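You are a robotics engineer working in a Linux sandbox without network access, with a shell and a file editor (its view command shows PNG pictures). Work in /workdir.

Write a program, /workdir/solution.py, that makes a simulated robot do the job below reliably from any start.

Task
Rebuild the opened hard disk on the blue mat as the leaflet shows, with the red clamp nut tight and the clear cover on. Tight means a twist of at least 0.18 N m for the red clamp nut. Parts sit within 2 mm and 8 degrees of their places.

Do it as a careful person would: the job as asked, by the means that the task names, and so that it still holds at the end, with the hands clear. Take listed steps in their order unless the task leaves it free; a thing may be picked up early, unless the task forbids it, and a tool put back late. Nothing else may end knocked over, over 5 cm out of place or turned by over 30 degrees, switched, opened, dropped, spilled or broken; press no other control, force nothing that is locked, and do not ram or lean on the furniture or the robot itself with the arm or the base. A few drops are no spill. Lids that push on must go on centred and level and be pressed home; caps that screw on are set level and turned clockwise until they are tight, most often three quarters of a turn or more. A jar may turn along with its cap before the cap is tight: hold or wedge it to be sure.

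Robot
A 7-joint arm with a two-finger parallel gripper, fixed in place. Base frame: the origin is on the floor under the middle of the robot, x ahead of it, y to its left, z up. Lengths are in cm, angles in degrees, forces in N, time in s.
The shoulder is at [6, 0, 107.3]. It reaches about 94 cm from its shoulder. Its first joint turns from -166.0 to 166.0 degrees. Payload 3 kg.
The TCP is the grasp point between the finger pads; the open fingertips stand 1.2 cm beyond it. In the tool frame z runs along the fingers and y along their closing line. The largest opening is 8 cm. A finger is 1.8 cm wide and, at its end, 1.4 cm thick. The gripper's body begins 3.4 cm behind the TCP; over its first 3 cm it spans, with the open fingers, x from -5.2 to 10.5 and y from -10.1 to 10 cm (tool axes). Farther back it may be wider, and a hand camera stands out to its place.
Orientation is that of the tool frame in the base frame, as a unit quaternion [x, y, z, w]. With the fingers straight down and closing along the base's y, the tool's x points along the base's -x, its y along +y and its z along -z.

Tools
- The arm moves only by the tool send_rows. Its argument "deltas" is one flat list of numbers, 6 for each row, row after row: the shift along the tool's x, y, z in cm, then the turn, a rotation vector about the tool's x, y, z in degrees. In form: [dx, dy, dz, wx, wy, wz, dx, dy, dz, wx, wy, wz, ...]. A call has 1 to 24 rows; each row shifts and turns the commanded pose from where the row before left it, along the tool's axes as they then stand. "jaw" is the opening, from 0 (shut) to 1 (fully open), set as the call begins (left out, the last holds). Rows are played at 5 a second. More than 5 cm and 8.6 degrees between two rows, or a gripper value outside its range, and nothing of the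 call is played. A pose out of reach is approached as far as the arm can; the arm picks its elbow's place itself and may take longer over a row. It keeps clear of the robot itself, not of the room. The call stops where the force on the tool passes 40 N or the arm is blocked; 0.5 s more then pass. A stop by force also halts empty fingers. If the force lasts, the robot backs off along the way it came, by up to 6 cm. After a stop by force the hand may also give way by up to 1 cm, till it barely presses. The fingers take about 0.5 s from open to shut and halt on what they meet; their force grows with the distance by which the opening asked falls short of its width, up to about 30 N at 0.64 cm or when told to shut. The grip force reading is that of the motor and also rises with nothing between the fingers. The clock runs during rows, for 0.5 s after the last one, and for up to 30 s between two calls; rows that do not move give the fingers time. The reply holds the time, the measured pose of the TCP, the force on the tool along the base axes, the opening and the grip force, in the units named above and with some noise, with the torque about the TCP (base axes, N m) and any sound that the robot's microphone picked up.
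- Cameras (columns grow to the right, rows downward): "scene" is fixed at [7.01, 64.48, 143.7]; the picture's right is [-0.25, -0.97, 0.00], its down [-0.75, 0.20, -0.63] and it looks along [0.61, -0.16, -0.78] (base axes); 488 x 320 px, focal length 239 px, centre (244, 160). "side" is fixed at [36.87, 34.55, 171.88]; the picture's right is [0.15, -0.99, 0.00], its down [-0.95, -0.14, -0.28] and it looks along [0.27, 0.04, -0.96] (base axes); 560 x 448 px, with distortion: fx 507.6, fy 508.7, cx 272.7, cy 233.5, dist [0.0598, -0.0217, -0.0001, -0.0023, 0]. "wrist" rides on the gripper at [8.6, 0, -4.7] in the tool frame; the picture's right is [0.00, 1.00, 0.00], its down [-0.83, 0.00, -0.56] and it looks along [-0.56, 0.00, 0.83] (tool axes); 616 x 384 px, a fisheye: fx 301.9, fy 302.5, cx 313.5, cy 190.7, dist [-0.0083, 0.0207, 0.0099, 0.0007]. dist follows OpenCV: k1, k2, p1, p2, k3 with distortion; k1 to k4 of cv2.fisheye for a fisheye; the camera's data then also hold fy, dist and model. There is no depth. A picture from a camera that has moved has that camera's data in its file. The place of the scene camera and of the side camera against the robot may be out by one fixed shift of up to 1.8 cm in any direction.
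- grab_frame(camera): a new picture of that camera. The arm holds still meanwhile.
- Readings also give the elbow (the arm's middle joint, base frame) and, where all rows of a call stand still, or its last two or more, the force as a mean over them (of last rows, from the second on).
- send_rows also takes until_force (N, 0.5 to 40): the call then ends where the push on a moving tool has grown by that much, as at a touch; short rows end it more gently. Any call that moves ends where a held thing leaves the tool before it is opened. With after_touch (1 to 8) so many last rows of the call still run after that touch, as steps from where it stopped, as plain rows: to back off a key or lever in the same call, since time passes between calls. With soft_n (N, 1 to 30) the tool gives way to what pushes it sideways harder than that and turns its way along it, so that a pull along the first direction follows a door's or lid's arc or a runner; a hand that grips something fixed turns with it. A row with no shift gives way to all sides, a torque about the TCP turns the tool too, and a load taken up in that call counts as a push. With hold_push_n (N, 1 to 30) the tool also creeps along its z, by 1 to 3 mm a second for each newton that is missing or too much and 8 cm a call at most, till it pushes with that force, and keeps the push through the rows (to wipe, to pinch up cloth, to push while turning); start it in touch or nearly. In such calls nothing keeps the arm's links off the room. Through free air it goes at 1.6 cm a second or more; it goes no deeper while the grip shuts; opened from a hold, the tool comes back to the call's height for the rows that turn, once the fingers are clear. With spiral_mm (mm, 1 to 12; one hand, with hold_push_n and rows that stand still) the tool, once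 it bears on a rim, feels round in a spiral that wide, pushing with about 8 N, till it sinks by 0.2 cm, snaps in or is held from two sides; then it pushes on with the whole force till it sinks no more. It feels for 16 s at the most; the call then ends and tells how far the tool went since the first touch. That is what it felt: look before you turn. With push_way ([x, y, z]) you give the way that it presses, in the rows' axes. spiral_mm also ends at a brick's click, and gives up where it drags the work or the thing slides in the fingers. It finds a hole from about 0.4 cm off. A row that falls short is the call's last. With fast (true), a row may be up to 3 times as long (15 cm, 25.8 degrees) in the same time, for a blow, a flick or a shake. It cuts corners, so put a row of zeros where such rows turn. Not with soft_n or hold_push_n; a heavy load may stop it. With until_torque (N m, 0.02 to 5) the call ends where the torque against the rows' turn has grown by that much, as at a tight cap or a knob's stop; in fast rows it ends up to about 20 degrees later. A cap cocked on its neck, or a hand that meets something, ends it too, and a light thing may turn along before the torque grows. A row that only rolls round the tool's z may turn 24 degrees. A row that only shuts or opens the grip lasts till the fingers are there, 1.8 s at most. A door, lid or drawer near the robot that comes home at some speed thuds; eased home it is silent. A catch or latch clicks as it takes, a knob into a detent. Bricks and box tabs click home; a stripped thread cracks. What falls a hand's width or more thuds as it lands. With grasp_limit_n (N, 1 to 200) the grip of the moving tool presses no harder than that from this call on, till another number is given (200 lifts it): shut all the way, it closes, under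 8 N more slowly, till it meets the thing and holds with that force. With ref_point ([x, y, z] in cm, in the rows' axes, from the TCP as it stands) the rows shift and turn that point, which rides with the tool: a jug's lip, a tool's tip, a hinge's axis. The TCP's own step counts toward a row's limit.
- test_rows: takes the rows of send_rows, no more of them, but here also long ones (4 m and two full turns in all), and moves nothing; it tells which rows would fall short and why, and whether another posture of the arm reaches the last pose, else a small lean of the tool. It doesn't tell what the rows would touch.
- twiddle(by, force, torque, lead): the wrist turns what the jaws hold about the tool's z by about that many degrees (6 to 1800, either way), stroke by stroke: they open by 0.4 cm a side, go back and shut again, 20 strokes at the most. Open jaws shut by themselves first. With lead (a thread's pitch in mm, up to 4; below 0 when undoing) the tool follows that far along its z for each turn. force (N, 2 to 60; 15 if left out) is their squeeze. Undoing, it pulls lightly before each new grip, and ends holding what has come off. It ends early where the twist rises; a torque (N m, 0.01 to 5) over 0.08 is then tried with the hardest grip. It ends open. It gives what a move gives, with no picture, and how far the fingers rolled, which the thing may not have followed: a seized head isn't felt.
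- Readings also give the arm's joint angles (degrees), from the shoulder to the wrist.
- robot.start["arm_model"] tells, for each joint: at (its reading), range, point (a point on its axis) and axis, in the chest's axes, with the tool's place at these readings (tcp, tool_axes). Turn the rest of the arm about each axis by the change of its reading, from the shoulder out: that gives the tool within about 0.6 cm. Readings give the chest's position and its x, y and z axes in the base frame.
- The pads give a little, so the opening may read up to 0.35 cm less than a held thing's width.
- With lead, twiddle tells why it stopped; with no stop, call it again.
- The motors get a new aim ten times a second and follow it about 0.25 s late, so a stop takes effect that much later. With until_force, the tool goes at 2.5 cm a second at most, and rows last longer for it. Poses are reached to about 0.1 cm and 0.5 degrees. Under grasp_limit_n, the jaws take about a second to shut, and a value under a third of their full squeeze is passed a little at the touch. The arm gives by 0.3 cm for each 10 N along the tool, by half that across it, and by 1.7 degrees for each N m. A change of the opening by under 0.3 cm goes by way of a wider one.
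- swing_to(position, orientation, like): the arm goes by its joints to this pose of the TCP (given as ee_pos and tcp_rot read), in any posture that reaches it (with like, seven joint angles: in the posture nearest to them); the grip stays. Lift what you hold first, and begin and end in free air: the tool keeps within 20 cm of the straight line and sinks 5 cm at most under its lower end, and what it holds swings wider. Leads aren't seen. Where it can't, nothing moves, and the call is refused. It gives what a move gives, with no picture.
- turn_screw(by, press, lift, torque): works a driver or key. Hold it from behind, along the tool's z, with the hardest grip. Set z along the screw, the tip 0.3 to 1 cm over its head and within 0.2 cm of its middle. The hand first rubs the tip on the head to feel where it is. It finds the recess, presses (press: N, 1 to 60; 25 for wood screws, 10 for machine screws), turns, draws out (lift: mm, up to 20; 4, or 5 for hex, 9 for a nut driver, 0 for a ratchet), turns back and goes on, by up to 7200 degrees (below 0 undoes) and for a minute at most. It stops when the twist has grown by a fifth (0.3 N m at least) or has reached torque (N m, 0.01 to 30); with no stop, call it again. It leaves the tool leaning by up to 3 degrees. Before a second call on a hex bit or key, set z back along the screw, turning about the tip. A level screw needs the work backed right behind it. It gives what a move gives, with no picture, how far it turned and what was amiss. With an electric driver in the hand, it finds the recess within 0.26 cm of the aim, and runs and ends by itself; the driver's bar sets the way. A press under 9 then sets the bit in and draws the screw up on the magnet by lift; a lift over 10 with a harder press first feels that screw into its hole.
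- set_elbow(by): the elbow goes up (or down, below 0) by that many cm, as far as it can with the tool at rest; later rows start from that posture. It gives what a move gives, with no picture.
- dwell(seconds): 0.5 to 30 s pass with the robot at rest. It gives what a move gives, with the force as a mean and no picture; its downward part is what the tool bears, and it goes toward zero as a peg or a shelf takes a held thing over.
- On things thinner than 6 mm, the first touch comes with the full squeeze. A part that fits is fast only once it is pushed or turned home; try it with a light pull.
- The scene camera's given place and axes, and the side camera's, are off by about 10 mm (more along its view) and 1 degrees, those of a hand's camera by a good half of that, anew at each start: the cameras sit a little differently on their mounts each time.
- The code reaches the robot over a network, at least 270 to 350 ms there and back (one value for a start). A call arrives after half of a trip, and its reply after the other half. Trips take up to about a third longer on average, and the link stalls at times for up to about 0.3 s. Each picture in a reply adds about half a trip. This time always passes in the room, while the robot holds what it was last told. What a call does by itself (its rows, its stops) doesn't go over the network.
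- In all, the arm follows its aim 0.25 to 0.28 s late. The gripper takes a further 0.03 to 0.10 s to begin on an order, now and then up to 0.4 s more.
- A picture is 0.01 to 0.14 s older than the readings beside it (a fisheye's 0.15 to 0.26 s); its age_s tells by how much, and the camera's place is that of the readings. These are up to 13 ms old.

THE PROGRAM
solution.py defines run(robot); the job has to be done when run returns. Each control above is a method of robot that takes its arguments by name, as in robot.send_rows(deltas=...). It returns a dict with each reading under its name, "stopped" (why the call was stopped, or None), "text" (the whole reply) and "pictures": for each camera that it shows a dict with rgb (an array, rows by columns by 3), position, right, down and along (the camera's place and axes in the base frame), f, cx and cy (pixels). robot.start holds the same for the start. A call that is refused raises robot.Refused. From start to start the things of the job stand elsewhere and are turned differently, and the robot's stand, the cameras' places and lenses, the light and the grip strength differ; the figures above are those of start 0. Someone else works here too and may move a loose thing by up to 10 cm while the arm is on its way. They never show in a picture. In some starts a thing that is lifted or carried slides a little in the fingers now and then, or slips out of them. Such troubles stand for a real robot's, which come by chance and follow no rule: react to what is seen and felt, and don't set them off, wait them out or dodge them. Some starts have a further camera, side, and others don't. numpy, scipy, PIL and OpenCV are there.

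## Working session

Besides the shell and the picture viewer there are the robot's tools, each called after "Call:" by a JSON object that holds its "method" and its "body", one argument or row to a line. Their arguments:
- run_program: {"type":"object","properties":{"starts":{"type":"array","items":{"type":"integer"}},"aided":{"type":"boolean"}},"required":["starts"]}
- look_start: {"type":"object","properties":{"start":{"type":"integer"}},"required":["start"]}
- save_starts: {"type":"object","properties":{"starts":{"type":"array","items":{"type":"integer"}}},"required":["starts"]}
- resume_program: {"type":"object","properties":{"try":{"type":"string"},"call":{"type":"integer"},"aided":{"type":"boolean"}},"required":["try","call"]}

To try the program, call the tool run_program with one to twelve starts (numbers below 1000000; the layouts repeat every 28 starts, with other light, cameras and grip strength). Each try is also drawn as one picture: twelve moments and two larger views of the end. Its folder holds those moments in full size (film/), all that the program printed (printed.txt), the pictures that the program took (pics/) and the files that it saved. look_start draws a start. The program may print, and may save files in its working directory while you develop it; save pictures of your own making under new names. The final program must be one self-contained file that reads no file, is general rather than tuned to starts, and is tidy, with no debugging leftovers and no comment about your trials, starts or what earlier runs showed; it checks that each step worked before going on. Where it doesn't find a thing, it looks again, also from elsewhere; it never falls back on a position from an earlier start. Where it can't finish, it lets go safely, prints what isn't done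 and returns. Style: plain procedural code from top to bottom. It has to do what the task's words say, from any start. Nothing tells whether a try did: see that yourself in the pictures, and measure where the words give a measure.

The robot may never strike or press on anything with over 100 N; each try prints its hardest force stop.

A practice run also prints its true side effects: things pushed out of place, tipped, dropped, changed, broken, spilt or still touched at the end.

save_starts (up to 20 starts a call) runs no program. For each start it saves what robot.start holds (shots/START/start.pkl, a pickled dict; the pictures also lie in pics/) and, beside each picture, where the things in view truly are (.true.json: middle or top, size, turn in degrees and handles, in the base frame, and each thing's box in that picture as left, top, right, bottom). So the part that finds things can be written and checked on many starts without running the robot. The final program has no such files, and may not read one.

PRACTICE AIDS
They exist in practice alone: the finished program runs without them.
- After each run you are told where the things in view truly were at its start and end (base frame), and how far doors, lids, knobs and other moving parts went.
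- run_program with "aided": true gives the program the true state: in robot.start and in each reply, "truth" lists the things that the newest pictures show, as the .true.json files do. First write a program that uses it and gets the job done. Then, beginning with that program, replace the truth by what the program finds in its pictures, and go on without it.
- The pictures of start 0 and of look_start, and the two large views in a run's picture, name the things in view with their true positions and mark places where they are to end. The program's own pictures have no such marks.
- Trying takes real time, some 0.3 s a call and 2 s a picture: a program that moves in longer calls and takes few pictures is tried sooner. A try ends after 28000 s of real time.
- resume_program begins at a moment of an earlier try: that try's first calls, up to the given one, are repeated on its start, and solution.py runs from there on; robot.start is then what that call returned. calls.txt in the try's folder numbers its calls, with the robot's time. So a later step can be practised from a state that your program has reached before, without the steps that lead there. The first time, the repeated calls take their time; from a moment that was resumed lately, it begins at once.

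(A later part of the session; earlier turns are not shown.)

```bash
cd /workdir && sed -n 1,420p solution.py
```

```text
"""Rebuild the opened hard disk on the blue mat in the order that its leaflet shows.

The wrist camera surveys the mat and is calibrated on the drive. Every part is found by fitting its outline to
several pictures, carried to its seat and looked at again. A part that is not on its seat is searched for, turned
upright or moved to a free spot if need be, and fitted again.

Lengths are in cm, angles in degrees. A pose is a position p and a rotation matrix R in the base frame.
    view:  a wrist picture with the camera's pose and lens
    model: the edges, colour zones, solid lumps and grips of one kind of part, in the part's own frame
    thing: a model at a pose, with the marks that its fit to the pictures earned
    seat:  a thing at its place in the drive, with the depth over which it has to slide straight down
    grip:  the tool's pose in the part's frame, with the width between the fingers
    way:   a pose at which to take or leave a part, with the jaw's opening and the height left for it to fall
    plan:  a grip, a way to pick the part up and a way to place it
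"""
from itertools import product

import cv2
import numpy as np
from scipy.ndimage import binary_fill_holes
from scipy.optimize import least_squares
from scipy.spatial.transform import Rotation

SHOULDER = np.array([6.0, 0.0, 107.3])
UPPER_ARM, FOREARM = 32.7, 39.3
MOUNT = np.array([8.58, 0.0, -4.75])  # the wrist camera in the tool frame
BENCH_HEIGHT = 75.2  # a rough value for the first look; the drive then gives the true one
UP = np.array([0.0, 0.0, 1.0])

# What is known so far: the latest reply, the tool's measured pose (p, R) and commanded pose (aim), the camera's
# calibration, the mat, its boards, the drive, the loose and the fitted parts, and the tool poses that failed.
STATE = {}


# ---------- Geometry and the arm's reach ----------

def unit(v):
    return v / (np.linalg.norm(v, axis=-1, keepdims=True) + 1e-12)


def wrap(angle, period=360.0):
    return (angle + period / 2) % period - period / 2


def heading(angle):
    return np.array([np.cos(np.radians(angle)), np.sin(np.radians(angle)), 0.0])


def bearing(v):
    return np.degrees(np.arctan2(v[1], v[0]))


def turned(vector):
    return Rotation.from_rotvec(vector, degrees=True).as_matrix()


def tilt_of(R):
    return np.degrees(np.arccos(np.clip(R[2, 2], -1, 1)))


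def leans(angles, directions):
    """No turn, and a lean by each angle in so many directions."""
    return [np.eye(3)] + [turned(angle * heading(a)) for angle in angles for a in np.arange(directions) * 360 / directions]


def levelled(R):
    """The nearest orientation that has one of its axes vertical."""
    index = np.abs(R[2]).argmax()
    axis = R[:, index] * np.sign(R[2, index])
    return turned(unit(np.cross(axis, UP)) * np.degrees(np.arccos(min(axis[2], 1)))) @ R


def plane(centre, yaw, width, depth, cell):
    """A level grid of points."""
    u, v = np.meshgrid(np.arange(-width / 2, width / 2 + 1e-6, cell), np.arange(-depth / 2, depth / 2 + 1e-6, cell))
    return np.asarray(centre) + u[..., None] * heading(yaw) + v[..., None] * heading(yaw + 90)


def attitude(yaw, lean=(0.0, 0.0)):
    """The tool's orientation with the fingers down, turned by yaw, and their tips leaning along a level vector."""
    return turned([lean[1], -lean[0], 0.0]) @ turned(yaw * UP) @ np.diag([-1.0, 1.0, -1.0])


def yaw_and_lean(p, R):
    """The inverse of attitude, with the yaw counted from the middle of the last joint's range."""
    lean = unit(R[:2, 2]) * tilt_of(-R)
    yaw = bearing(-(turned([-lean[1], lean[0], 0.0]) @ R)[:, 0])
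    middle = bearing(p - SHOULDER) + 45
    return middle + wrap(yaw - middle), lean


def wrist_offset(p, R):
    """The way from the shoulder to the wrist."""
    out = p - SHOULDER
    return out - 20.7 * R[:, 2] - 8.8 * unit(out - R[:, 2] * (out @ R[:, 2]))


def reachable(p, R, longest=70.4):
    """Whether the arm's length and the range of its wrist allow this pose with the elbow up."""
    yaw, lean = yaw_and_lean(p, R)
    wrist, outward = wrist_offset(p, R), lean @ unit((p - SHOULDER)[:2])
    span = np.linalg.norm(wrist)
    if not 24 < span < longest or abs(yaw - bearing(p - SHOULDER) - 45) > 150 + max(outward, 0) / 3:
        return False
    forearm_dip = np.arccos((FOREARM ** 2 + span ** 2 - UPPER_ARM ** 2) / (2 * FOREARM * span)) - np.arcsin(wrist[2] / span)
    return np.linalg.norm(lean) - 62 < outward < 104 - np.degrees(forearm_dip)


# ---------- Pictures ----------

BLUE, DARK, PALE, GREY, AMBER, RED, LINES = range(7)  # channels: six colours, then lines by their direction
MAT_COLOUR = np.float32([70, 102, 145])


def picture(raw):
    axes = Rotation.from_matrix(np.array([raw["right"], raw["down"], raw["along"]]).T).as_matrix()
    dist = raw.get("dist")
    return dict(rgb=raw["rgb"], at=np.array(raw["position"], float), axes=axes,
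                f=np.array([raw["f"], raw.get("fy", raw["f"])]), centre=np.array([raw["cx"], raw["cy"]]),
                dist=np.zeros(4) if dist is None else np.array(dist), fisheye=raw.get("model") == "fisheye")


def project(pic, points):
    """The pixels that show these points."""
    local = (points - pic["at"]) @ pic["axes"]
    x, y, z = local[..., 0], local[..., 1], local[..., 2]
    r = np.sqrt(x * x + y * y) + 1e-9
    k = pic["dist"]
    if pic["fisheye"]:
        t = np.arctan2(r, z)
        t2 = t * t
        scale = t * (1 + t2 * (k[0] + t2 * (k[1] + t2 * (k[2] + t2 * k[3])))) / r
    else:
        z = np.maximum(z, 1e-3)
        t2 = np.minimum((r / z) ** 2, 2)
        scale = (1 + t2 * (k[0] + t2 * k[1])) / z
    return local[..., :2] * scale[..., None] * pic["f"] + pic["centre"]


def sample(image, uv, method=cv2.INTER_LINEAR):
    if not uv.size:
        return np.zeros(uv.shape[:-1] + image.shape[2:], image.dtype)
    values = cv2.remap(image, uv.reshape(len(uv), -1, 2).astype(np.float32), None, method)
    return values.reshape(uv.shape[:-1] + image.shape[2:])


def is_blue(rgb):
    level = np.log(rgb + 8.0)
    return (level[..., 2] - level[..., 0] > 0.35) & (level[..., 2] - level[..., 1] > 0.12) & (rgb[..., 2] > 40)


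def above(value, limit, width):
    """A soft comparison, from 0 to 1."""
    return np.clip((value - limit) / width + 0.5, 0, 1)


def colour_maps(rgb):
    """How well each pixel matches each of the six colours."""
    r, g, b = np.moveaxis(np.log(rgb + 10), -1, 0)
    neutral = above(0.3, np.abs(r - b - 0.05), 0.2) * above(0.25, np.abs(r - g), 0.15)
    light = (r + g) / 2
    return np.dstack([above(b - r, 0.35, 0.2) * above(b - g, 0.15, 0.1),
                      above(0.45, np.abs(r - b), 0.2) * above(4.55, light, 0.3),
                      neutral * above(light, 4.75, 0.4),
                      neutral,
                      above(g - b, 0.22, 0.2) * above(r - b, 0.33, 0.2) * above(0.85, r - g, 0.2) * above(r - g, -0.1, 0.1),
                      above(0.25, g - b, 0.2) * above(r - g, 0.5, 0.3)])


def mounted(view, error):
    """The view with its camera shifted and turned from the given place by the error of its mount."""
    at, axes = view["given"]
    return dict(view, at=at + axes @ error[:3], axes=axes @ turned(error[3:]), error=error)


def develop(raw, p, R, gap):
    """Make a view of a wrist picture: balance its colours on the mat and mask the fingers."""
    view = picture(raw)
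    view = mounted(dict(view, given=(view["at"], view["axes"]), tool=(p, R)), STATE["camera error"])
    rgb = raw["rgb"].astype(np.float32)
    blue = is_blue(rgb)
    if blue.sum() > 4000:
        STATE["gain"] = MAT_COLOUR / np.median(rgb[blue], 0)
    view["rgb"] = rgb * STATE["gain"]
    view["clear"] = np.zeros(blue.shape, np.float32)
    view["clear"][4:-4, 4:-4] = rgb.max(2)[4:-4, 4:-4] > 0
    for side in (1, -1):
        corners = np.array([(x, side * (gap / 2 + y), z) for x in (-1.0, 1.0) for y, z in
                            ((0, 1.3), (1.6, 1.3), (2.4, -1), (2.4, -4), (0, -4))])
        cv2.fillConvexPoly(view["clear"], cv2.convexHull(project(view, p + corners @ R.T).astype(np.int32)), 0)
    view["colours"] = np.uint8(255 * colour_maps(cv2.GaussianBlur(view["rgb"], (0, 0), 0.6)))
    return view


# ---------- Building blocks of the models ----------
# An edge is six vectors: a point, the way along it, the normals of its two faces (the second is zero for a marking
# on one face), the way outward, and how the colour changes on going outward.
# A zone is a point, the normal there and a colour.
# A lump is a box or a post: its middle, its three half sizes, the radius of its corners and its yaw.

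BRIGHTER, DARKER, COLDER, ANY = (0.6, 0.6, 0.6), (-0.6, -0.6, -0.6), (-1, 0, 1), (0, 0, 0)
UPRIGHT, OVERTURNED, ON_SIDE, ON_END = np.eye(3), turned([180, 0, 0]), turned([90, 0, 0]), turned([0, 90, 0])


def circle(radius, x=0.0, y=0.0):
    count = 24 if radius < 2 else 48
    return np.array([(x, y) + radius * heading(a)[:2] for a in np.arange(count) * 360 / count])


def rectangle(length, width, x=0.0, y=0.0):
    return np.array([(1, -1), (1, 1), (-1, 1), (-1, -1)]) * (length / 2, width / 2) + (x, y)


def rounded(length, width, bevel):
    corners = np.vstack([rectangle(length, width - 1.2 * bevel), rectangle(length - 1.2 * bevel, width)])
    return corners[[0, 1, 5, 6, 2, 3, 7, 4]]


def border(corners, spacing, closed=True):
    """Points on the sides of a polygon, each with the way along and the way outward."""
    for a, b in list(zip(corners, np.roll(corners, -1, 0)))[:len(corners) - (not closed)]:
        count = max(1, int(np.linalg.norm(b - a) / spacing))
        along = np.r_[unit(b - a), 0]
        for t in (np.arange(count) + 0.5) / count:
            yield np.r_[a + (0.05 + 0.9 * t) * (b - a), 0], along, np.cross(along, UP)


def face(corners, z, outside, spacing=0.25, facing=1, closed=True):
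    """The edges of a flat outline that shows from above (facing 1) or from below (facing -1)."""
    return [(p + z * UP, along, facing * UP, 0 * UP, out, outside) for p, along, out in border(corners, spacing, closed)]


def solid(corners, foot, top, outside, spacing=0.25):
    """The edges of an upright prism."""
    edges = [(p + z * UP, along, cap, out, cap + out, outside)
             for z, cap in ((top, UP), (foot, -UP)) for p, along, out in border(corners, spacing)]
    sides = [out for _, _, out in border(corners, np.inf)]
    for i, corner in enumerate(corners):
        for z in np.arange(foot + 0.2, top - 0.15, spacing):
            edges.append((np.r_[corner, z], UP, sides[i], sides[i - 1], sides[i] + sides[i - 1], outside))
    return edges


def swung(edges, R, shift=(0, 0, 0)):
    return [(R @ edge[0] + shift, *(R @ v for v in edge[1:5]), edge[5]) for edge in edges]


def long_sides(foot, top):
    """The edges of a yoke's plate that show from its two long sides."""
    rims = face(rectangle(4.6, top - foot), 1.0, ANY, 0.4)
    return [edge for R in (ON_SIDE, ON_SIDE.T) for edge in swung(rims, R, (0, 0, (foot + top) / 2))]


def flanks(corners, foot, top):
    """The upper and lower edges of a prism that show from its left and from its right."""
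    return [(p + z * UP, along, (0, 0.6 * np.sign(out[1]), 0), 0 * UP, cap, ANY)
            for z, cap in ((top, UP), (foot, -UP)) for p, along, out in border(corners, 0.25) if abs(out[1]) > 0.4]


def patch(corners, z, colour, spacing=0.5, facing=1):
    """Zones on a level face."""
    return [np.r_[p + z * UP, facing * UP, colour] for p, _, _ in border(corners, spacing)]


def walls(corners, levels, colour, spacing=0.4):
    """Zones on upright faces."""
    return [np.r_[p + z * UP, out, colour] for p, _, out in border(corners, spacing) for z in levels]


def lump(length, width, foot, top, x=0.0, y=0.0, yaw=0.0):
    return np.array([x, y, (foot + top) / 2, length / 2, width / 2, (top - foot) / 2, 0, yaw])


def post(radius, foot, top, x=0.0, y=0.0):
    return np.array([x, y, (foot + top) / 2, radius, radius, (top - foot) / 2, radius, 0])


def across(axis, width, height, depths=(0.6, 0.4, 0.2, 0.0), aside=0.0, along=0.0):
    """A kind of grip: its point, its closing line, its width, how far the fingertips may go past the point, and
    by how much the width may shrink as the part turns in the fingers."""
    return height * UP + aside * heading(axis - 90) + along * heading(axis), heading(axis), width, depths, 0.0


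def askew(axis, width, narrowest, height):
    """Two kinds of grip at a slant to the sides of a part, for where the hand cannot be set square to it."""
    return [(height * UP, heading(angle), width, (0.3, 0.1), width - narrowest) for angle in (axis, -axis)]


def endwise(height, depths=(0.4, 0.1), aside=0.0):
    """A kind of grip from top to bottom, for a part that lies on its side."""
    return np.array([0, aside, height / 2]), UP, height, depths, 0.0


def shape(name, edges, zones, lumps, **facts):
    """A model. The facts of a part are:

    count:   how many there are
    period:  the turn about its z after which it looks the same (0 if it is round)
    rests:   the orientations in which it may lie after a fall
    twins:   the turns after which it looks much the same
    doubt:   the quality of fit below which it counts as not seen
    tumbles: the angles by which to tip it over when it is upside down
    grips:   the kinds of grip that can fit it, and spare, those that can only move it
    """
    hull = np.array([np.r_[corner + (x, y), z + side * height]
                     for x, y, z, a, b, height, radius, _ in lumps for side in (1, -1)
                     for corner in (circle(radius)[::2] if radius else rectangle(2 * a, 2 * b))])
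    return dict(name=name, edges=np.array(edges, float), zones=np.array(zones, float), lumps=np.array(lumps), hull=hull,
                radius=np.linalg.norm(hull[:, :2], axis=1).max(), height=hull[:, 2].max(), **facts)


# ---------- The drive and its parts ----------

HUB, PIVOT, YOKES = (-2.81, 0.2), (2.605, -1.4), (4.47, -0.41)
RAMP_POCKET, FILTER_POCKET = (-1.595, -3.64), (4.21, 3.31)
SPINDLE_TOP = 3.45
ROLLS = [turned([0, pitch, 0]) @ turned([roll, 0, 0]) for pitch in (0, 18, -18) for roll in np.arange(0, 360, 22.5)]
SLOPES = leans([12, 25, 40, 60, 90], 16)
HALF_TURNS = [UPRIGHT, OVERTURNED, turned([0, 180, 0]), turned([0, 0, 180])]
SIGNS = [(1, 1), (1, -1), (-1, 1), (-1, -1)]

DRIVE = shape(
    "drive",
    [edge for edge in solid(rectangle(18.57, 13.35), 0.0, 0.77, COLDER, 0.6) if edge[2][2] > 0]
    + solid(rectangle(14.7, 10.2), 0.8, 1.68, BRIGHTER, 0.6)
    + face(rectangle(1.58, 0.89, 0.8, 3.81), 1.23, COLDER)
    + face(circle(1.55, *HUB), 1.53, DARKER),
    patch(rectangle(17.4, 11.9), 0.77, GREY, 2.5) + patch(rectangle(11, 6), 1.1, DARK, 2)
    + patch(rectangle(1, 0.4, 0.8, 3.81), 1.23, AMBER, 0.3) + patch(rectangle(0.8, 0.8, *HUB), 3.43, PALE, 0.3),
    [lump(18.6, 13.4, 0, 0.8), lump(14.7, 10.2, 0, 1.1), post(0.97, 0, SPINDLE_TOP, *HUB), post(1.55, 0, 1.5, *HUB),
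     post(0.25, 0, 3.0, *PIVOT), post(0.19, 0, 2.85, 3.575, 1.27), post(0.19, 0, 2.85, 5.365, -2.09),
     lump(1.8, 1.4, 0, 1.4, *RAMP_POCKET, 28), lump(3.1, 1.9, 0, 1.4, *FILTER_POCKET), lump(1.6, 0.9, 0, 1.2, 0.8, 3.81)]
    + [lump(14.7, 0.2, 0, 1.7, 0, 5 * side) for side in (1, -1)] + [lump(0.2, 10.2, 0, 1.7, 7.25 * side) for side in (1, -1)]
    + [post(0.33, 0, 2.4, 6.73 * u, 4.46 * v) for u, v in SIGNS] + [lump(1, 2, 0, 1.6, 7.9 * u, 3 * v) for u, v in SIGNS])

SLOT = np.array([(-1.45, 0.38), (-1.15, 0.18), (-0.35, 0.18), (-0.35, -0.18), (-1.15, -0.18), (-1.45, -0.38)])
RAMP = shape(
    "orange ramp",
    [edge for edge in solid(rectangle(1.4, 1.0), 0, 1.5, COLDER, 0.15) if edge[0][0] < 0.69 or edge[0][2] < 1.5]
    + face(np.array([(0.19, -0.35), (0.19, 0.35)]), 1.5, DARKER, 0.06, closed=False)
    + swung(face(SLOT, 0.7, DARKER, 0.15, closed=False), ON_END),
    patch(rectangle(0.5, 0.6, -0.3), 1.5, AMBER, 0.2) + patch(rectangle(1.0, 0.6), 0, AMBER, 0.3, -1)
    + walls(rectangle(1.4, 1.0), (0.3, 0.7, 1.1), AMBER, 0.3),
    [lump(1.4, 1.0, 0, 1.5)],
    count=1, period=360, rests=[UPRIGHT, ON_SIDE], twins=HALF_TURNS[1:] + [ON_END @ turn for turn in HALF_TURNS],
    doubt=0.5, tumbles=(70, 64), grips=[across(90, 1.0, 1.15)],
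    spare=[across(90, 1.0, 0.75, (0.3,)), across(0, 1.4, 0.75, (0.3,)), endwise(1.5)]
    + [across(90, 1.0, height, (0.05,), x) for height in (0.4, 1.1) for x in (0.35, -0.35)]
    + [across(0, 1.4, height, (0.05,), x) for height in (0.4, 0.9) for x in (0.15, -0.15)]
    + askew(30, 1.72, 1.0, 0.9) + askew(60, 1.6, 1.0, 0.9))

PLATTER = shape(
    "platter",
    face(circle(3.25), 0.13, ANY) + face(circle(1.0), 0.13, ANY),
    patch(circle(2.3), 0.13, GREY),
    [post(3.25, 0, 0.13)],
    count=3, period=0, rests=SLOPES, twins=[], doubt=0.44, tumbles=(60, 45),
    grips=[across(0, 6.5, 0.065, (0.3, 0.15, 0.0))], spare=[across(90, 6.5, 0.065, (0.2, 0.0))])

SPACER = shape(
    "spacer ring",
    solid(circle(1.45), 0, 0.4, COLDER) + face(circle(1.0)[::-1], 0.4, COLDER),
    patch(circle(1.22), 0.4, AMBER) + walls(circle(1.45), [0.2], AMBER),
    [post(1.45, 0, 0.4)],
    count=2, period=0, rests=SLOPES, twins=[], doubt=0.28, tumbles=(60, 45),
    grips=[across(0, 2.9, 0.2, (0.3, 0.15))], spare=[across(angle, 2.9, 0.2, (0.2, 0.03)) for angle in (0, 90)])

NUT = shape(
    "red clamp nut",
    solid(circle(1.5), 0, 0.75, COLDER) + face(circle(0.99)[::-1], 0.75, COLDER),
    patch(circle(1.22), 0.75, RED) + walls(circle(1.5), [0.4], RED),
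    [post(1.5, 0, 0.75)],
    count=1, period=0, rests=SLOPES, twins=[], doubt=0.36, tumbles=(60, 45),
    grips=[across(0, 3.0, 0.4, (0.4, 0.28))], spare=[across(angle, 3.0, 0.4, (0.2, 0.03)) for angle in (0, 90)])

SILVER_YOKE = shape(
    "silver yoke",
    face(rectangle(4.6, 2.0), 0.25, ANY) + face(rectangle(4.6, 2.0), 0, ANY, facing=-1) + long_sides(0, 0.25)
    + [edge for x in (1.9, -1.9) for edge in
       face(circle(0.39, x), 1.0, ANY)[::2] + face(circle(0.22, x)[::-1], 1.0, DARKER)[::3]
       + face(circle(0.22, x)[::-1], 0, DARKER, facing=-1)[::3]],
    patch(rectangle(4.2, 1.7), 0.25, PALE) + patch(rectangle(2, 0.6), 0.4, GREY, 0.22)
    + patch(rectangle(3.0, 1.4), 0, GREY, facing=-1) + walls(rectangle(4.6, 2.0), [0.12], PALE, 0.8),
    [lump(4.6, 2.0, 0, 0.45), post(0.39, 0, 1.0, 1.9), post(0.39, 0, 1.0, -1.9)],
    count=1, period=180, rests=ROLLS, twins=[OVERTURNED], doubt=0.44, tumbles=(110, 104),
    grips=[across(0, 4.6, 0.15, (0.25, 0.1, 0.0))],
    spare=[across(90, 2.0, 0.12, (0.3, 0.1, 0.0), x) for x in (0, 1.0, 1.9)]
    + [across(0, 4.6, 0.12, (0.1, 0.0), 0.6), endwise(0.45, aside=0.3)])

BLUE_YOKE = shape(
    "blue yoke",
    face(rectangle(4.6, 2.0), 0.55, ANY) + face(rectangle(4.6, 2.0), 0.3, ANY, facing=-1) + long_sides(0.3, 0.55)
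    + [edge for x in (1.9, -1.9) for z, facing in ((0.55, 1), (0.3, -1))
       for edge in face(circle(0.25, x)[::-1], z, DARKER, facing=facing)[::3]],
    patch(rectangle(4.2, 1.6), 0.55, BLUE) + patch(rectangle(2, 0.6), 0.55, BLUE)
    + patch(rectangle(4.2, 1.8), 0.3, BLUE, facing=-1) + patch(rectangle(1.6, 0.5), 0, GREY, facing=-1)
    + walls(rectangle(4.6, 2.0), [0.42], BLUE),
    [lump(4.6, 2.0, 0.3, 0.55), lump(2.4, 1.0, 0, 0.3)],
    count=1, period=180, rests=ROLLS, twins=[OVERTURNED], doubt=0.36, tumbles=(110, 104),
    grips=[across(0, 4.6, 0.4, (0.35, 0.2))],
    spare=[across(90, 2.0, 0.42, (0.3, 0.1, -0.07), x) for x in (0, 1.0, 1.9)]
    + [across(0, 4.6, 0.42, (0.1, -0.07), 0.6), endwise(0.55, aside=0.3)])

ARM = np.array([(-0.7, 0.55), (-3.1, 0.22), (-4.4, 0.06), (-4.4, -0.06), (-3.1, -0.22), (-0.7, -0.55)])
COIL = np.array([(0.9, -0.5), (2.84, -1.14), (2.84, 1.14), (0.9, 0.5)])
HEAD = shape(
    "head stack",
    [edge for hub, arm, coil, facing in ((1.4, 1.25, 0.45, 1), (0, 0.1, 0.3, -1)) for edge in
     face(np.roll(circle(0.77), 9, 0)[:19], hub, ANY, facing=facing, closed=False)
     + face(circle(0.28)[::-1], hub, DARKER, facing=facing)[::2]
     + face(ARM, arm, ANY, facing=facing, closed=False) + face(COIL, coil, ANY, facing=facing, closed=False)]
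    + flanks(circle(0.77), 0, 1.4) + flanks(ARM, 0.1, 1.25) + flanks(COIL, 0.3, 0.45)
    + swung(face(rectangle(0.96, 0.94, -0.1, 0.75), 0.84, COLDER, 0.2, facing=0.6), ON_SIDE)
    + [((-4.45, 0, z), UP, (0, 0.6 * side, 0), 0 * UP, (-1, 0, 0), ANY) for z in np.arange(0.2, 1.2, 0.15) for side in (1, -1)],
    [zone for z, low, facing in ((1.35, 0.45, 1), (0.05, 0.3, -1)) for zone in
     patch(circle(0.52)[::3], z, PALE, facing=facing) + patch(rectangle(2, 0.2, -1.8), z, PALE, facing=facing)
     + patch(rectangle(0.1, 0.1), z, DARK, facing=facing) + patch(rectangle(0.8, 0.4, 1.9), low, DARK, 0.3, facing)]
    + [zone for zone in walls(circle(0.77), (0.4, 1.0), PALE) if zone[1] > 0]
    + [(x, (x - 0.5) / 3 * side, z, 0, side, 0, DARK) for x in (1.4, 2.0, 2.6) for z in (0.28, 0.48) for side in (1, -1)]
    + [(x, -0.84, z, 0, -1, 0, AMBER) for x in (-0.35, -0.1, 0.15) for z in (0.5, 0.75, 1.0)]
```

```bash
cd /workdir && sed -n 421,860p solution.py
```

```text
    + [(x, -0.6 * side, z, 0, side, 0, BLUE) for x in (-3, -1, 1, 2) for z in (-0.6, 2.0) for side in (1, -1)],
    [post(0.77, 0, 1.4), lump(2.0, 0.9, 0.1, 1.25, -1.5), lump(2.0, 0.4, 0.1, 1.25, -3.5),
     lump(1.0, 1.5, 0.3, 0.45, 1.35), lump(1.0, 2.28, 0.3, 0.45, 2.34)],
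    count=1, period=360, twins=[OVERTURNED], doubt=0.36, tumbles=(),
    rests=[slope @ side for slope in leans([20], 6) for side in (UPRIGHT, OVERTURNED)]
    + [turned([0, -10, 0]) @ side for side in (ON_SIDE, ON_SIDE.T)],
    grips=[across(90, 1.55, 1.0, (0.45, 0.25))],
    spare=[across(angle, 1.55, height, (0.3, 0.05)) for angle in (90, 72, 108) for height in (0.9, 0.4)]
    + [across(0, 7.35, 0.38, (0.3, 0.05), along=-0.83), endwise(1.4)] + askew(54, 2.4, 1.55, 0.9) + askew(38, 3.5, 1.55, 0.9))

FILTER = shape(
    "white filter",
    solid(rounded(2.6, 1.4, 0.25), 0, 1.58, (-1, -0.5, 0), 0.2) + face(rounded(1.98, 0.89, 0.2), 1.58, BRIGHTER, 0.2),
    patch(rectangle(2.3, 1.12), 1.58, PALE, 0.3) + patch(rectangle(1.4, 0.3), 1.58, GREY)
    + patch(rectangle(2, 0.8), 0, PALE, 0.3, -1) + walls(rectangle(2.6, 1.4), (0.4, 0.8, 1.2), PALE),
    [lump(2.6, 1.4, 0, 1.6)],
    count=1, period=180, rests=[UPRIGHT, ON_SIDE, ON_END], twins=[OVERTURNED, ON_SIDE, ON_SIDE.T],
    doubt=0.36, tumbles=(70, 64), grips=[across(0, 2.6, 1.2), across(90, 1.4, 1.2)],
    spare=[across(0, 2.6, 0.8, (0.3,)), endwise(1.6), endwise(1.6, (0.05,), 0.3)]
    + [across(90, 1.4, height, (0.3, 0.05), x) for x in (0, 0.8) for height in (0.4, 1.2)]
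    + [across(0, 2.6, height, (0.05,), 0.3) for height in (0.4, 1.2)] + askew(28, 2.85, 1.4, 0.9) + askew(60, 2.5, 1.4, 0.9))

COVER = shape(
    "clear cover",
    solid(rectangle(14.7, 10.2), 0, 2.15, COLDER, 0.9) + solid(circle(1.09), 2.8, 4.12, BRIGHTER),
    patch(circle(0.8)[::2], 4.12, DARK) + patch(rectangle(0.3, 0.3), 4.12, DARK) + patch(circle(0.6)[::2], 4.12, GREY),
    [lump(14.7, 10.2, 0, 2.25), post(1.1, 2.2, 4.25)],
    count=1, period=180, rests=leans([7, 14], 4), twins=[], doubt=0.22, tumbles=(),
    grips=[across(angle, 2.2, 3.6, (0.7, 0.45)) for angle in range(0, 180, 15)], spare=[])

PARTS = [RAMP, PLATTER, SPACER, NUT, SILVER_YOKE, HEAD, BLUE_YOKE, FILTER, COVER]

# The leaflet's steps, in the drive's frame: the part, its spot, the height of its foot, its yaw and the height at
# which its pin or pocket begins. The nut's height is the one at which it meets the thread.
STEPS = [(RAMP, RAMP_POCKET, 1.1, 28, 1.4),
         (PLATTER, HUB, 1.5, 0, SPINDLE_TOP),
         (SPACER, HUB, 1.63, 0, SPINDLE_TOP),
         (PLATTER, HUB, 2.03, 0, SPINDLE_TOP),
         (SPACER, HUB, 2.16, 0, SPINDLE_TOP),
         (PLATTER, HUB, 2.56, 0, SPINDLE_TOP),
         (NUT, HUB, 2.98, 0, SPINDLE_TOP),
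         (SILVER_YOKE, YOKES, 1.1, 118, 2.85),
         (HEAD, PIVOT, 1.35, 28, 3.0),
         (BLUE_YOKE, YOKES, 1.88, 118, 2.85),
         (FILTER, FILTER_POCKET, 1.1, 0, 1.4),
         (COVER, (0, 0), 1.66, 0, 2.6)]


# ---------- Fitting a model to pictures ----------

def in_sight(points, view):
    """Which points are in the picture and hidden neither by the fingers nor by the spindle."""
    shown = sample(view["clear"], project(view, points)) > 0.9
    if "spindle" in STATE:
        to_top, ray = STATE["spindle"] - points, view["at"] - points
        nearest = (to_top * ray)[:, :2].sum(1) / (ray * ray)[:, :2].sum(1)
        along = np.clip(nearest, 0, np.maximum(to_top[:, 2], 0) / np.abs(ray[:, 2]))
        shown &= (along == 0) | (np.linalg.norm((to_top - along[:, None] * ray)[:, :2], axis=1) > 0.93)
    return shown


def visible_edges(edges, p, R, view):
    """The edges of the silhouette, and the markings that face the camera."""
    to_camera = unit((view["at"] - p) @ R - edges[:, 0])
    first, second = (edges[:, 2] * to_camera).sum(1), (edges[:, 3] * to_camera).sum(1)
    edges = edges[np.where(edges[:, 3].any(1), (first > 0) != (second > 0), first > 0.4)]
    return edges[in_sight(p + edges[:, 0] @ R.T, view)]


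def edge_hits(edges, p, R, view, reach):
    """For each edge the best colour step within reach pixels: its place, the way across, its weight and distance."""
    points = p + edges[:, 0] @ R.T
    uv = project(view, points)
    normal = unit(project(view, points + 0.01 * edges[:, 1] @ R.T) - uv)[:, ::-1] * (1, -1)
    normal *= np.sign(((project(view, points + 0.01 * edges[:, 4] @ R.T) - uv) * normal).sum(1))[:, None]
    steps = np.arange(-round(2 * reach) - 2, round(2 * reach) + 3) / 2
    profile = sample(view["rgb"], uv[:, None] + steps[:, None] * normal[:, None], cv2.INTER_CUBIC)
    change = profile[:, 2:] - profile[:, :-2]
    strength = np.where(edges[:, 5].any(1)[:, None], (change * edges[:, 5, None]).sum(2), np.linalg.norm(change, axis=2))
    left, middle, right = strength[:, :-2], strength[:, 1:-1], strength[:, 2:]
    steps = steps[2:-2]
    peaks = np.sqrt(np.maximum(middle, 0)) * (middle >= left) * (middle >= right) * np.exp(-0.7 * (steps / reach) ** 2)
    best = np.arange(len(uv)), peaks.argmax(1)
    offset = steps[best[1]] + 0.25 * (left - right)[best] / np.minimum((left - 2 * middle + right)[best], -1e-6)
    weight = np.where(peaks[best] > 0, np.clip((middle[best] - 2) / 10, 0, 1), 0)
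    return uv + np.clip(offset, -reach, reach)[:, None] * normal, normal, weight, np.abs(offset)


def upper_zones(model, R):
    return model["zones"][model["zones"][:, 3:6] @ R[2] > 0.55]


def colour_match(model, p, R, views):
    """The share of the model's upper zones that show their colour."""
    zones = upper_zones(model, R)
    points = p + zones[:, :3] @ R.T
    total, count = 0.0, 1e-6
    for view in views:
        shown = in_sight(points, view) & (zones[:, 3:6] @ ((view["at"] - p) @ R) > 0)
        total += sample(view["colours"], project(view, points))[shown, zones[shown, 6].astype(int)].sum()
        count += shown.sum()
    return total / count / 255


def fit(model, p, R, views, slack, reaches, axes=np.eye(3)):
    """Move a model until its edges meet those of the pictures, in one round for each reach.

    slack is how far it may shift along and turn about the axes; six more numbers free the camera's mount as well.
    The result's support is the share of its edges that were met, its surplus their lead over the missed ones.
    """
    slack = np.array(slack, float)
    x = np.zeros(len(slack))

    def placed(x):
        change = x * slack
        seen = [mounted(view, view["error"] + change[6:]) for view in views] if len(x) > 6 else views
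        return p + axes @ change[:3], turned(axes @ change[3:6]) @ R, seen

    def misfit(x, hits, scale):
        p1, R1, seen = placed(x)
        error = np.concatenate([w * ((project(view, p1 + points @ R1.T) - uv) * normal).sum(1)
                                for view, (points, uv, normal, w, _) in zip(seen, hits)])
        return np.r_[np.sign(error) * scale * np.sqrt(np.log1p((error / scale) ** 2)), x]

    for reach in reaches:
        p1, R1, seen = placed(x)
        shown = [visible_edges(model["edges"], p1, R1, view) for view in seen]
        hits = [(edges[:, 0], *edge_hits(edges, p1, R1, view, reach)) for edges, view in zip(shown, seen)]
        x = least_squares(misfit, x, args=(hits, reach / 3), method="lm", xtol=1e-4, ftol=1e-4).x
    support = np.concatenate([w * (offset < 0.8) for _, _, _, w, offset in hits])
    p1, R1, seen = placed(x)
    return dict(model=model, p=p1, R=R1, change=x * slack, support=support.sum() / (len(support) + 3),
                surplus=(support - 0.4).sum(), colour=colour_match(model, p1, R1, seen))


def quality(thing):
    return thing["support"] * thing["colour"]


def merit(thing):
    return thing["surplus"] * thing["colour"]


# ---------- Searching pictures for a model ----------

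def evidence(views, centre, yaw, width, depth, heights, cell):
    """A space of cells with the colours and the directions of lines that the views show at each."""
    grid = plane(centre, yaw, width, depth, cell)
    channels = np.zeros((LINES + 8, len(heights)) + grid.shape[:2], np.int16)
    directions = np.float32([255 * heading(a)[:2] for a in range(0, 360, 45)]).T
    for level, z in enumerate(heights):
        grid[..., 2] = z
        layer = np.zeros(grid.shape[:2] + (LINES + 2,), np.float32)
        total = np.full(grid.shape[:2], 1e-9, np.float32)
        for view in views:
            uv = project(view, grid)
            ray = view["at"] - grid
            weight = np.float32(sample(view["clear"], uv) * (ray[..., 2] / (ray * ray).sum(2)) ** 2)
            if weight.any():
                light = cv2.GaussianBlur(np.log(sample(view["rgb"], uv) + 20), (0, 0), 0.8)
                gx, gy = cv2.Sobel(light, -1, 1, 0, scale=0.125), cv2.Sobel(light, -1, 0, 1, scale=0.125)
                xx, xy, yy = (gx * gx).sum(2), (gx * gy).sum(2), (gy * gy).sum(2)
                layer[..., :LINES] += sample(view["colours"], uv) * weight[..., None]
                layer[..., LINES:] += np.dstack([yy - xx, -2 * xy]) * (weight / (xx + yy + 0.004))[..., None]
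                total += weight
        channels[:, level] = np.moveaxis(np.dstack([layer[..., :LINES], layer[..., LINES:] @ directions]), -1, 0) / total
    return dict(channels=channels, grid=grid, yaw=yaw, heights=heights, cell=cell)


def lowest(model, R):
    return (model["hull"] @ R[2]).min()


def footing(model, R):
    """The way from a part's origin to the point under its middle that is level with its lowest point."""
    return np.r_[R[:2, 2] * model["height"] / 2, lowest(model, R)]


def cues(model, R):
    """Groups of lines and colours that a model shows from above: their points, their channels and the group's share."""
    edges, zones = model["edges"], upper_zones(model, R)
    edges = edges[((edges[:, 2:4] @ R[2]).max(1) > 0.55) & (np.abs(edges[:, 1] @ R[2]) < 0.7)]
    lines = LINES + np.round(bearing(R @ edges[:, 1].T) / 22.5) % 8
    if min(len(edges), len(zones)) < 4:
        return
    families = 2 * (edges[:, 0, 2] > 2.5) + (np.abs(edges[:, 1, 0]) > 0.7)
    for points, kinds, groups in ((edges[:, 0], lines, families), (zones[:, :3], zones[:, 6], zones[:, 6])):
        for group in set(groups):
            members, share = np.flatnonzero(groups == group), 1 / len(set(groups))
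            members = members[np.linspace(0, len(members) - 1, min(len(members), int(60 * share))).astype(int)]
            yield points[members] @ R.T - footing(model, R), kinds[members], share


def mean_of_windows(channels, corners, size):
    """The mean of equal blocks of cells, each given by its channel and its corner."""
    total = np.zeros(size, np.int16)
    for kind, *corner in corners.astype(int).tolist():
        window = channels[kind][tuple(slice(max(i, 0), max(i + n, 0)) for i, n in zip(corner, size))]
        total[tuple(slice(max(-i, 0), max(-i, 0) + n) for i, n in zip(corner, window.shape))] += window
    return np.maximum(total, 0) / np.float32(255 * len(corners))


def search(model, space, turns, levels, count, trim=0.0):
    """The best few poses of a model, among these turns, with its foot between two levels and trim inside the space."""
    heights, cell = space["heights"], space["cell"]
    pitch, trim = (heights[1] - heights[0], cell, cell), int(trim / cell)
    first, last = np.searchsorted(heights, levels)
    grid = space["grid"][trim:-trim or None, trim:-trim or None, :2]
    size = (last - first,) + grid.shape[:2]
    best, which = np.full(size, -1, np.float32), np.zeros(size, np.int16)
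    for index, R in enumerate(turns):
        groups = list(cues(model, turned(-space["yaw"] * UP) @ R))
        score = np.full(size, bool(groups), np.float32)
        for points, kinds, share in groups:
            corners = np.c_[kinds, np.round(points[:, ::-1] / pitch) + (first, trim, trim)]
            score *= mean_of_windows(space["channels"], corners, size) ** share
        which[score > best] = index
        np.maximum(best, score, out=best)
    best *= space.get("mask", 1)
    found = []
    for _ in range(count):
        z, y, x = np.unravel_index(best.argmax(), size)
        R = turns[which[z, y, x]]
        p = np.r_[grid[y, x], heights[first + z]] - footing(model, R)
        found.append(dict(model=model, p=p, R=R, score=float(best[z, y, x])))
        best[:, np.linalg.norm(grid - grid[y, x], axis=2) < model["radius"]] = -1
    return found


# ---------- Moving the arm ----------

def block(xs, ys, zs):
    return np.stack(np.meshgrid(xs, ys, zs), -1).reshape(-1, 3)


# Points on the gripper's body and its camera, in the tool frame.
BODY = np.vstack([block(np.linspace(-2.2, 2.2, 5), np.linspace(-10.2, 10.2, 21), [-3.4]),
                  block([-3.2, 3.2], [-10.2, 0, 10.2], [-7, -10]),
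                  block(np.linspace(7, 10.6, 4), np.linspace(-2, 2, 5), [-3.4]),
                  block([-5.3, -4], np.linspace(-3, 3, 5), [-4.2]),
                  block([-6, 6], [-6, 6], [-14, -24])])
TRAVEL_HEIGHT = 5.0  # of the hand and its load over the mat, which clears the tallest part


def fingers(narrow, wide):
    """Points in the room that the fingers sweep between two openings."""
    points = [block(np.linspace(-0.9, 0.9, 7), np.linspace(narrow / 2, wide / 2 + thickness, 7), [z])
              for z, thickness in ((1.2, 1.4), (0.4, 1.6), (-0.4, 1.9), (-1.4, 2.2), (-2.4, 2.5))]
    return np.vstack(points + [half * (1, -1, 1) for half in points])


def on_mat(points):
    """Points in the mat's frame: x along its length, y toward the leaflet behind it."""
    return (points - STATE["mat"]["p"]) @ STATE["mat"]["R"]


def leaflet_gap(points):
    """How far the points stay in front of the leaflet."""
    local = on_mat(points)
    return (STATE["mat"]["size"][1] / 2 + 3.0 + 0.25 * local[..., 2] - local[..., 1]).min(-1)


def note(reply):
    STATE["reply"] = reply
    STATE["p"] = np.array(reply["ee_pos"], float) + STATE["bias"]
    STATE["R"] = Rotation.from_quat(reply["tcp_rot"]).as_matrix()
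    return reply


def as_numbers(p, R):
    """A waypoint: position, yaw and lean."""
    return np.r_[p, np.hstack(yaw_and_lean(p, R))]


def between(a, b, step):
    count = int(max(np.linalg.norm(b[:3] - a[:3]) / step, np.linalg.norm(b[3:] - a[3:]) / 7.8)) + 1
    return list(np.linspace(a, b, count + 1)[1:])


def follow(robot, path, step=4.5, still=0, **options):
    """Send the rows for a list of waypoints and tell whether the tool arrived."""
    p, R = STATE["aim"]
    last, rows = as_numbers(p, R), []
    for waypoint in path:
        for q in between(last, waypoint, step):
            R1 = attitude(q[3], q[4:])
            rows.append(np.r_[R.T @ (q[:3] - p), Rotation.from_matrix(R.T @ R1).as_rotvec(degrees=True)])
            p, R = q[:3], R1
        last = waypoint
    rows += [np.zeros(6)] * still
    for i in range(0, len(rows), 24):
        reply = note(robot.send_rows(deltas=np.concatenate(rows[i:i + 24]).tolist(), **options))
        if reply["stopped"]:
            break
    arrived = not reply["stopped"] and np.linalg.norm(STATE["p"] - p) < 0.6 and np.linalg.norm(STATE["R"] - R) < 0.08
    STATE["aim"] = (p, R) if arrived and "soft_n" not in options else (STATE["p"], STATE["R"])
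    return arrived


def move(robot, p, R=None, **options):
    return follow(robot, [as_numbers(p, STATE["aim"][1] if R is None else R)], **options)


def rise(robot, height, step=0.5, **options):
    return move(robot, STATE["aim"][0] + height * UP, step=step, **options)


def settle(robot, p, R, tolerance):
    """Correct the commanded pose until the measured one is the one wanted."""
    for _ in range(4):
        shift, turn = p - STATE["p"], Rotation.from_matrix(R @ STATE["R"].T).as_rotvec(degrees=True)
        if np.linalg.norm(shift * (1, 1, 0.6)) < tolerance and np.linalg.norm(turn) < 0.7:
            break
        if not move(robot, STATE["aim"][0] + shift * (0.5, 0.5, 0.8), turned(0.5 * turn) @ STATE["aim"][1], until_force=8):
            break


def set_jaw(robot, opening):
    note(robot.send_rows(deltas=[0.0] * 6 * 4, jaw=opening / 8))
    if STATE["reply"]["finger_gap"] < opening - 0.15:
        note(robot.dwell(seconds=1))


def glide(robot, p, R, load, **options):
    """Go to a pose over the things on the mat, in front of the leaflet and within reach."""
    body = np.vstack([BODY, fingers(0, 8), load])
    start, goal = as_numbers(*STATE["aim"]), as_numbers(p, R)
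    path = []
    for q in [start] + between(start, goal, 2.5 if len(load) else 3.5):
        q, R1 = q.copy(), attitude(q[3], q[4:])
        wrist_room = max(np.linalg.norm(q[4:]) - 50, 0) / 3
        q[2] = max(q[2], STATE["mat"]["p"][2] + TRAVEL_HEIGHT + wrist_room - (body @ R1[2]).min())
        if path:
            q[:3] += min(leaflet_gap(q[:3] + body @ R1.T) - 0.3, 0) * STATE["mat"]["R"][:, 1]
            while np.linalg.norm(q[:2]) > 60 and np.linalg.norm(wrist_offset(q[:3], R1)) > 71:
                q[:2] -= 0.3 * unit(q[:2] - SHOULDER[:2])
        path.append(q)
    path = [q for q in path + [goal] if np.abs(q - start).max() > 1e-3]
    path = [q for q, before in zip(path, [start] + path) if np.abs(q - before).max() > 1e-3]
    return follow(robot, path, still=2, **options)


def change_posture(robot, yaw, load):
    """Bring the arm back to its elbow-up posture, in free air over the mat's front."""
    mat = STATE["mat"]
    spot = mat["p"] + mat["R"] @ (0, 4 - mat["size"][1] / 2, 24)
    if not move(robot, np.r_[STATE["p"][:2], max(STATE["p"][2], spot[2] - 8)]) and STATE["reply"]["stopped"]:
        return
    glide(robot, spot, attitude(as_numbers(*STATE["aim"])[3]), load)
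    turn = bearing(spot - SHOULDER)
    roll = np.clip(turn - yaw, -180, 90)
    orientation = Rotation.from_matrix(attitude(turn - roll)).as_quat().tolist()
    try:
        note(robot.swing_to(position=spot.tolist(), orientation=orientation, like=[turn, 15, 0, 115, 0, 50, roll]))
    except robot.Refused:
        note(robot.dwell(seconds=0.5))
    STATE["aim"] = STATE["p"], STATE["R"]


def travel(robot, p, R, load=np.zeros((0, 3)), **options):
    """Glide to a pose, with a change of posture if the forearm is twisted or the arm keeps falling short."""
    for attempt in range(3):
        if attempt == 2 or (attempt == 0 and abs(STATE["reply"]["joint angles"][4]) > 110 and tilt_of(-R) < 45):
            change_posture(robot, as_numbers(p, R)[3], load)
        if glide(robot, p, R, load, **options):
            return True
        if STATE["reply"]["stopped"]:
            break
    return False


# ---------- Looking ----------

def snap(robot):
    raw = robot.grab_frame(camera="wrist")["pictures"]["wrist"]
    return develop(raw, STATE["p"], STATE["R"], STATE["reply"]["finger_gap"])


def snap_hand(robot):
    """Take a picture and read the tool's pose, more finely than the readings give it, from the camera's place."""
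    view = snap(robot)
    (at, axes), (offset, turn) = view["given"], STATE["mount"]
    STATE["R"] = axes @ turn.T
    STATE["p"] = at - STATE["R"] @ offset
    return view


def look(robot, target, count, distance=13.5, pitch=0.0, earlier=(), apart=32):
    """Take some views of a point, from directions well apart from each other and from the earlier views."""
    local = MOUNT + distance * np.array([-0.438, 0, 0.899])
    outward = unit((target - SHOULDER)[:2])
    body = np.vstack([BODY, fingers(8, 8)])
    options = []
    for yaw in range(0, 360, 15):
        for lean in range(0, 41, 5):
            R = attitude(yaw, lean * outward + pitch * heading(yaw)[:2])
            p = target - R @ local
            p[2] = max(p[2], STATE["mat"]["p"][2] + TRAVEL_HEIGHT - (body @ R[2]).min())
            if reachable(p, R) and leaflet_gap(p + body @ R.T) > 0.5:
                options.append((p, R, unit(p + R @ MOUNT - target), lean))
                break
    views = []
    while options and len(views) < count:
        rays = [unit(view["at"] - target) for view in views + list(earlier)]
        yaw = as_numbers(*STATE["aim"])[3]
        costs = [lean / 3 + abs(np.degrees(np.arccos(ray[2])) - 2.3 * max(pitch, 0)) / 3 + abs(as_numbers(p, R)[3] - yaw) / 12
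                 - min([apart] + [np.degrees(np.linalg.norm(ray - other)) for other in rays]) for p, R, ray, lean in options]
        p, R, _, _ = options.pop(int(np.argmin(costs)))
        travel(robot, p, R, jaw=1)
        views.append(snap(robot))
    return views


def survey(robot, shift=0.0):
    """Take six views that cover the mat and its margins."""
    mat, views = STATE["mat"], []
    for u, v in ((-21, -17), (-21, 1), (0, 1), (21, 1), (21, -17), (0, -17)):
        camera = mat["p"] + mat["R"] @ (u + shift, v + shift, 24)
        outward = unit((camera - SHOULDER)[:2])
        attitudes = [attitude(mat["yaw"] + 90, lean * outward - 12 * heading(mat["yaw"] + 90)[:2]) for lean in (0, 7, 14)]
        poses = [(camera - back * np.r_[outward, 0.3] - R @ MOUNT, R) for back in range(0, 30, 2) for R in attitudes]
        travel(robot, *next((pose for pose in poses if reachable(*pose)), poses[-1]), jaw=1)
        views.append(snap(robot))
    return views


# ---------- Finding the mat and the drive ----------

def find_mat(views, z):
    """The largest blue rectangle on the bench, or None."""
    grid = plane([45, 10, z], 0, 170, 210, 0.5)
    votes = np.any([is_blue(sample(view["rgb"], project(view, grid))) for view in views], 0).astype(np.uint8)
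    votes = binary_fill_holes(cv2.morphologyEx(votes, cv2.MORPH_CLOSE, np.ones((5, 5))))
    votes = cv2.morphologyEx(votes.astype(np.uint8), cv2.MORPH_OPEN, np.ones((9, 9)))
    count, labels, stats, _ = cv2.connectedComponentsWithStats(votes)
    if count < 2 or stats[1:, 4].max() < 1500:
        return None
    (x, y), size, yaw = cv2.minAreaRect(grid[labels == 1 + stats[1:, 4].argmax()][:, :2].astype(np.float32))
    centre = np.array([x, y, z])
    yaw += 90 * (size[0] < size[1])
```

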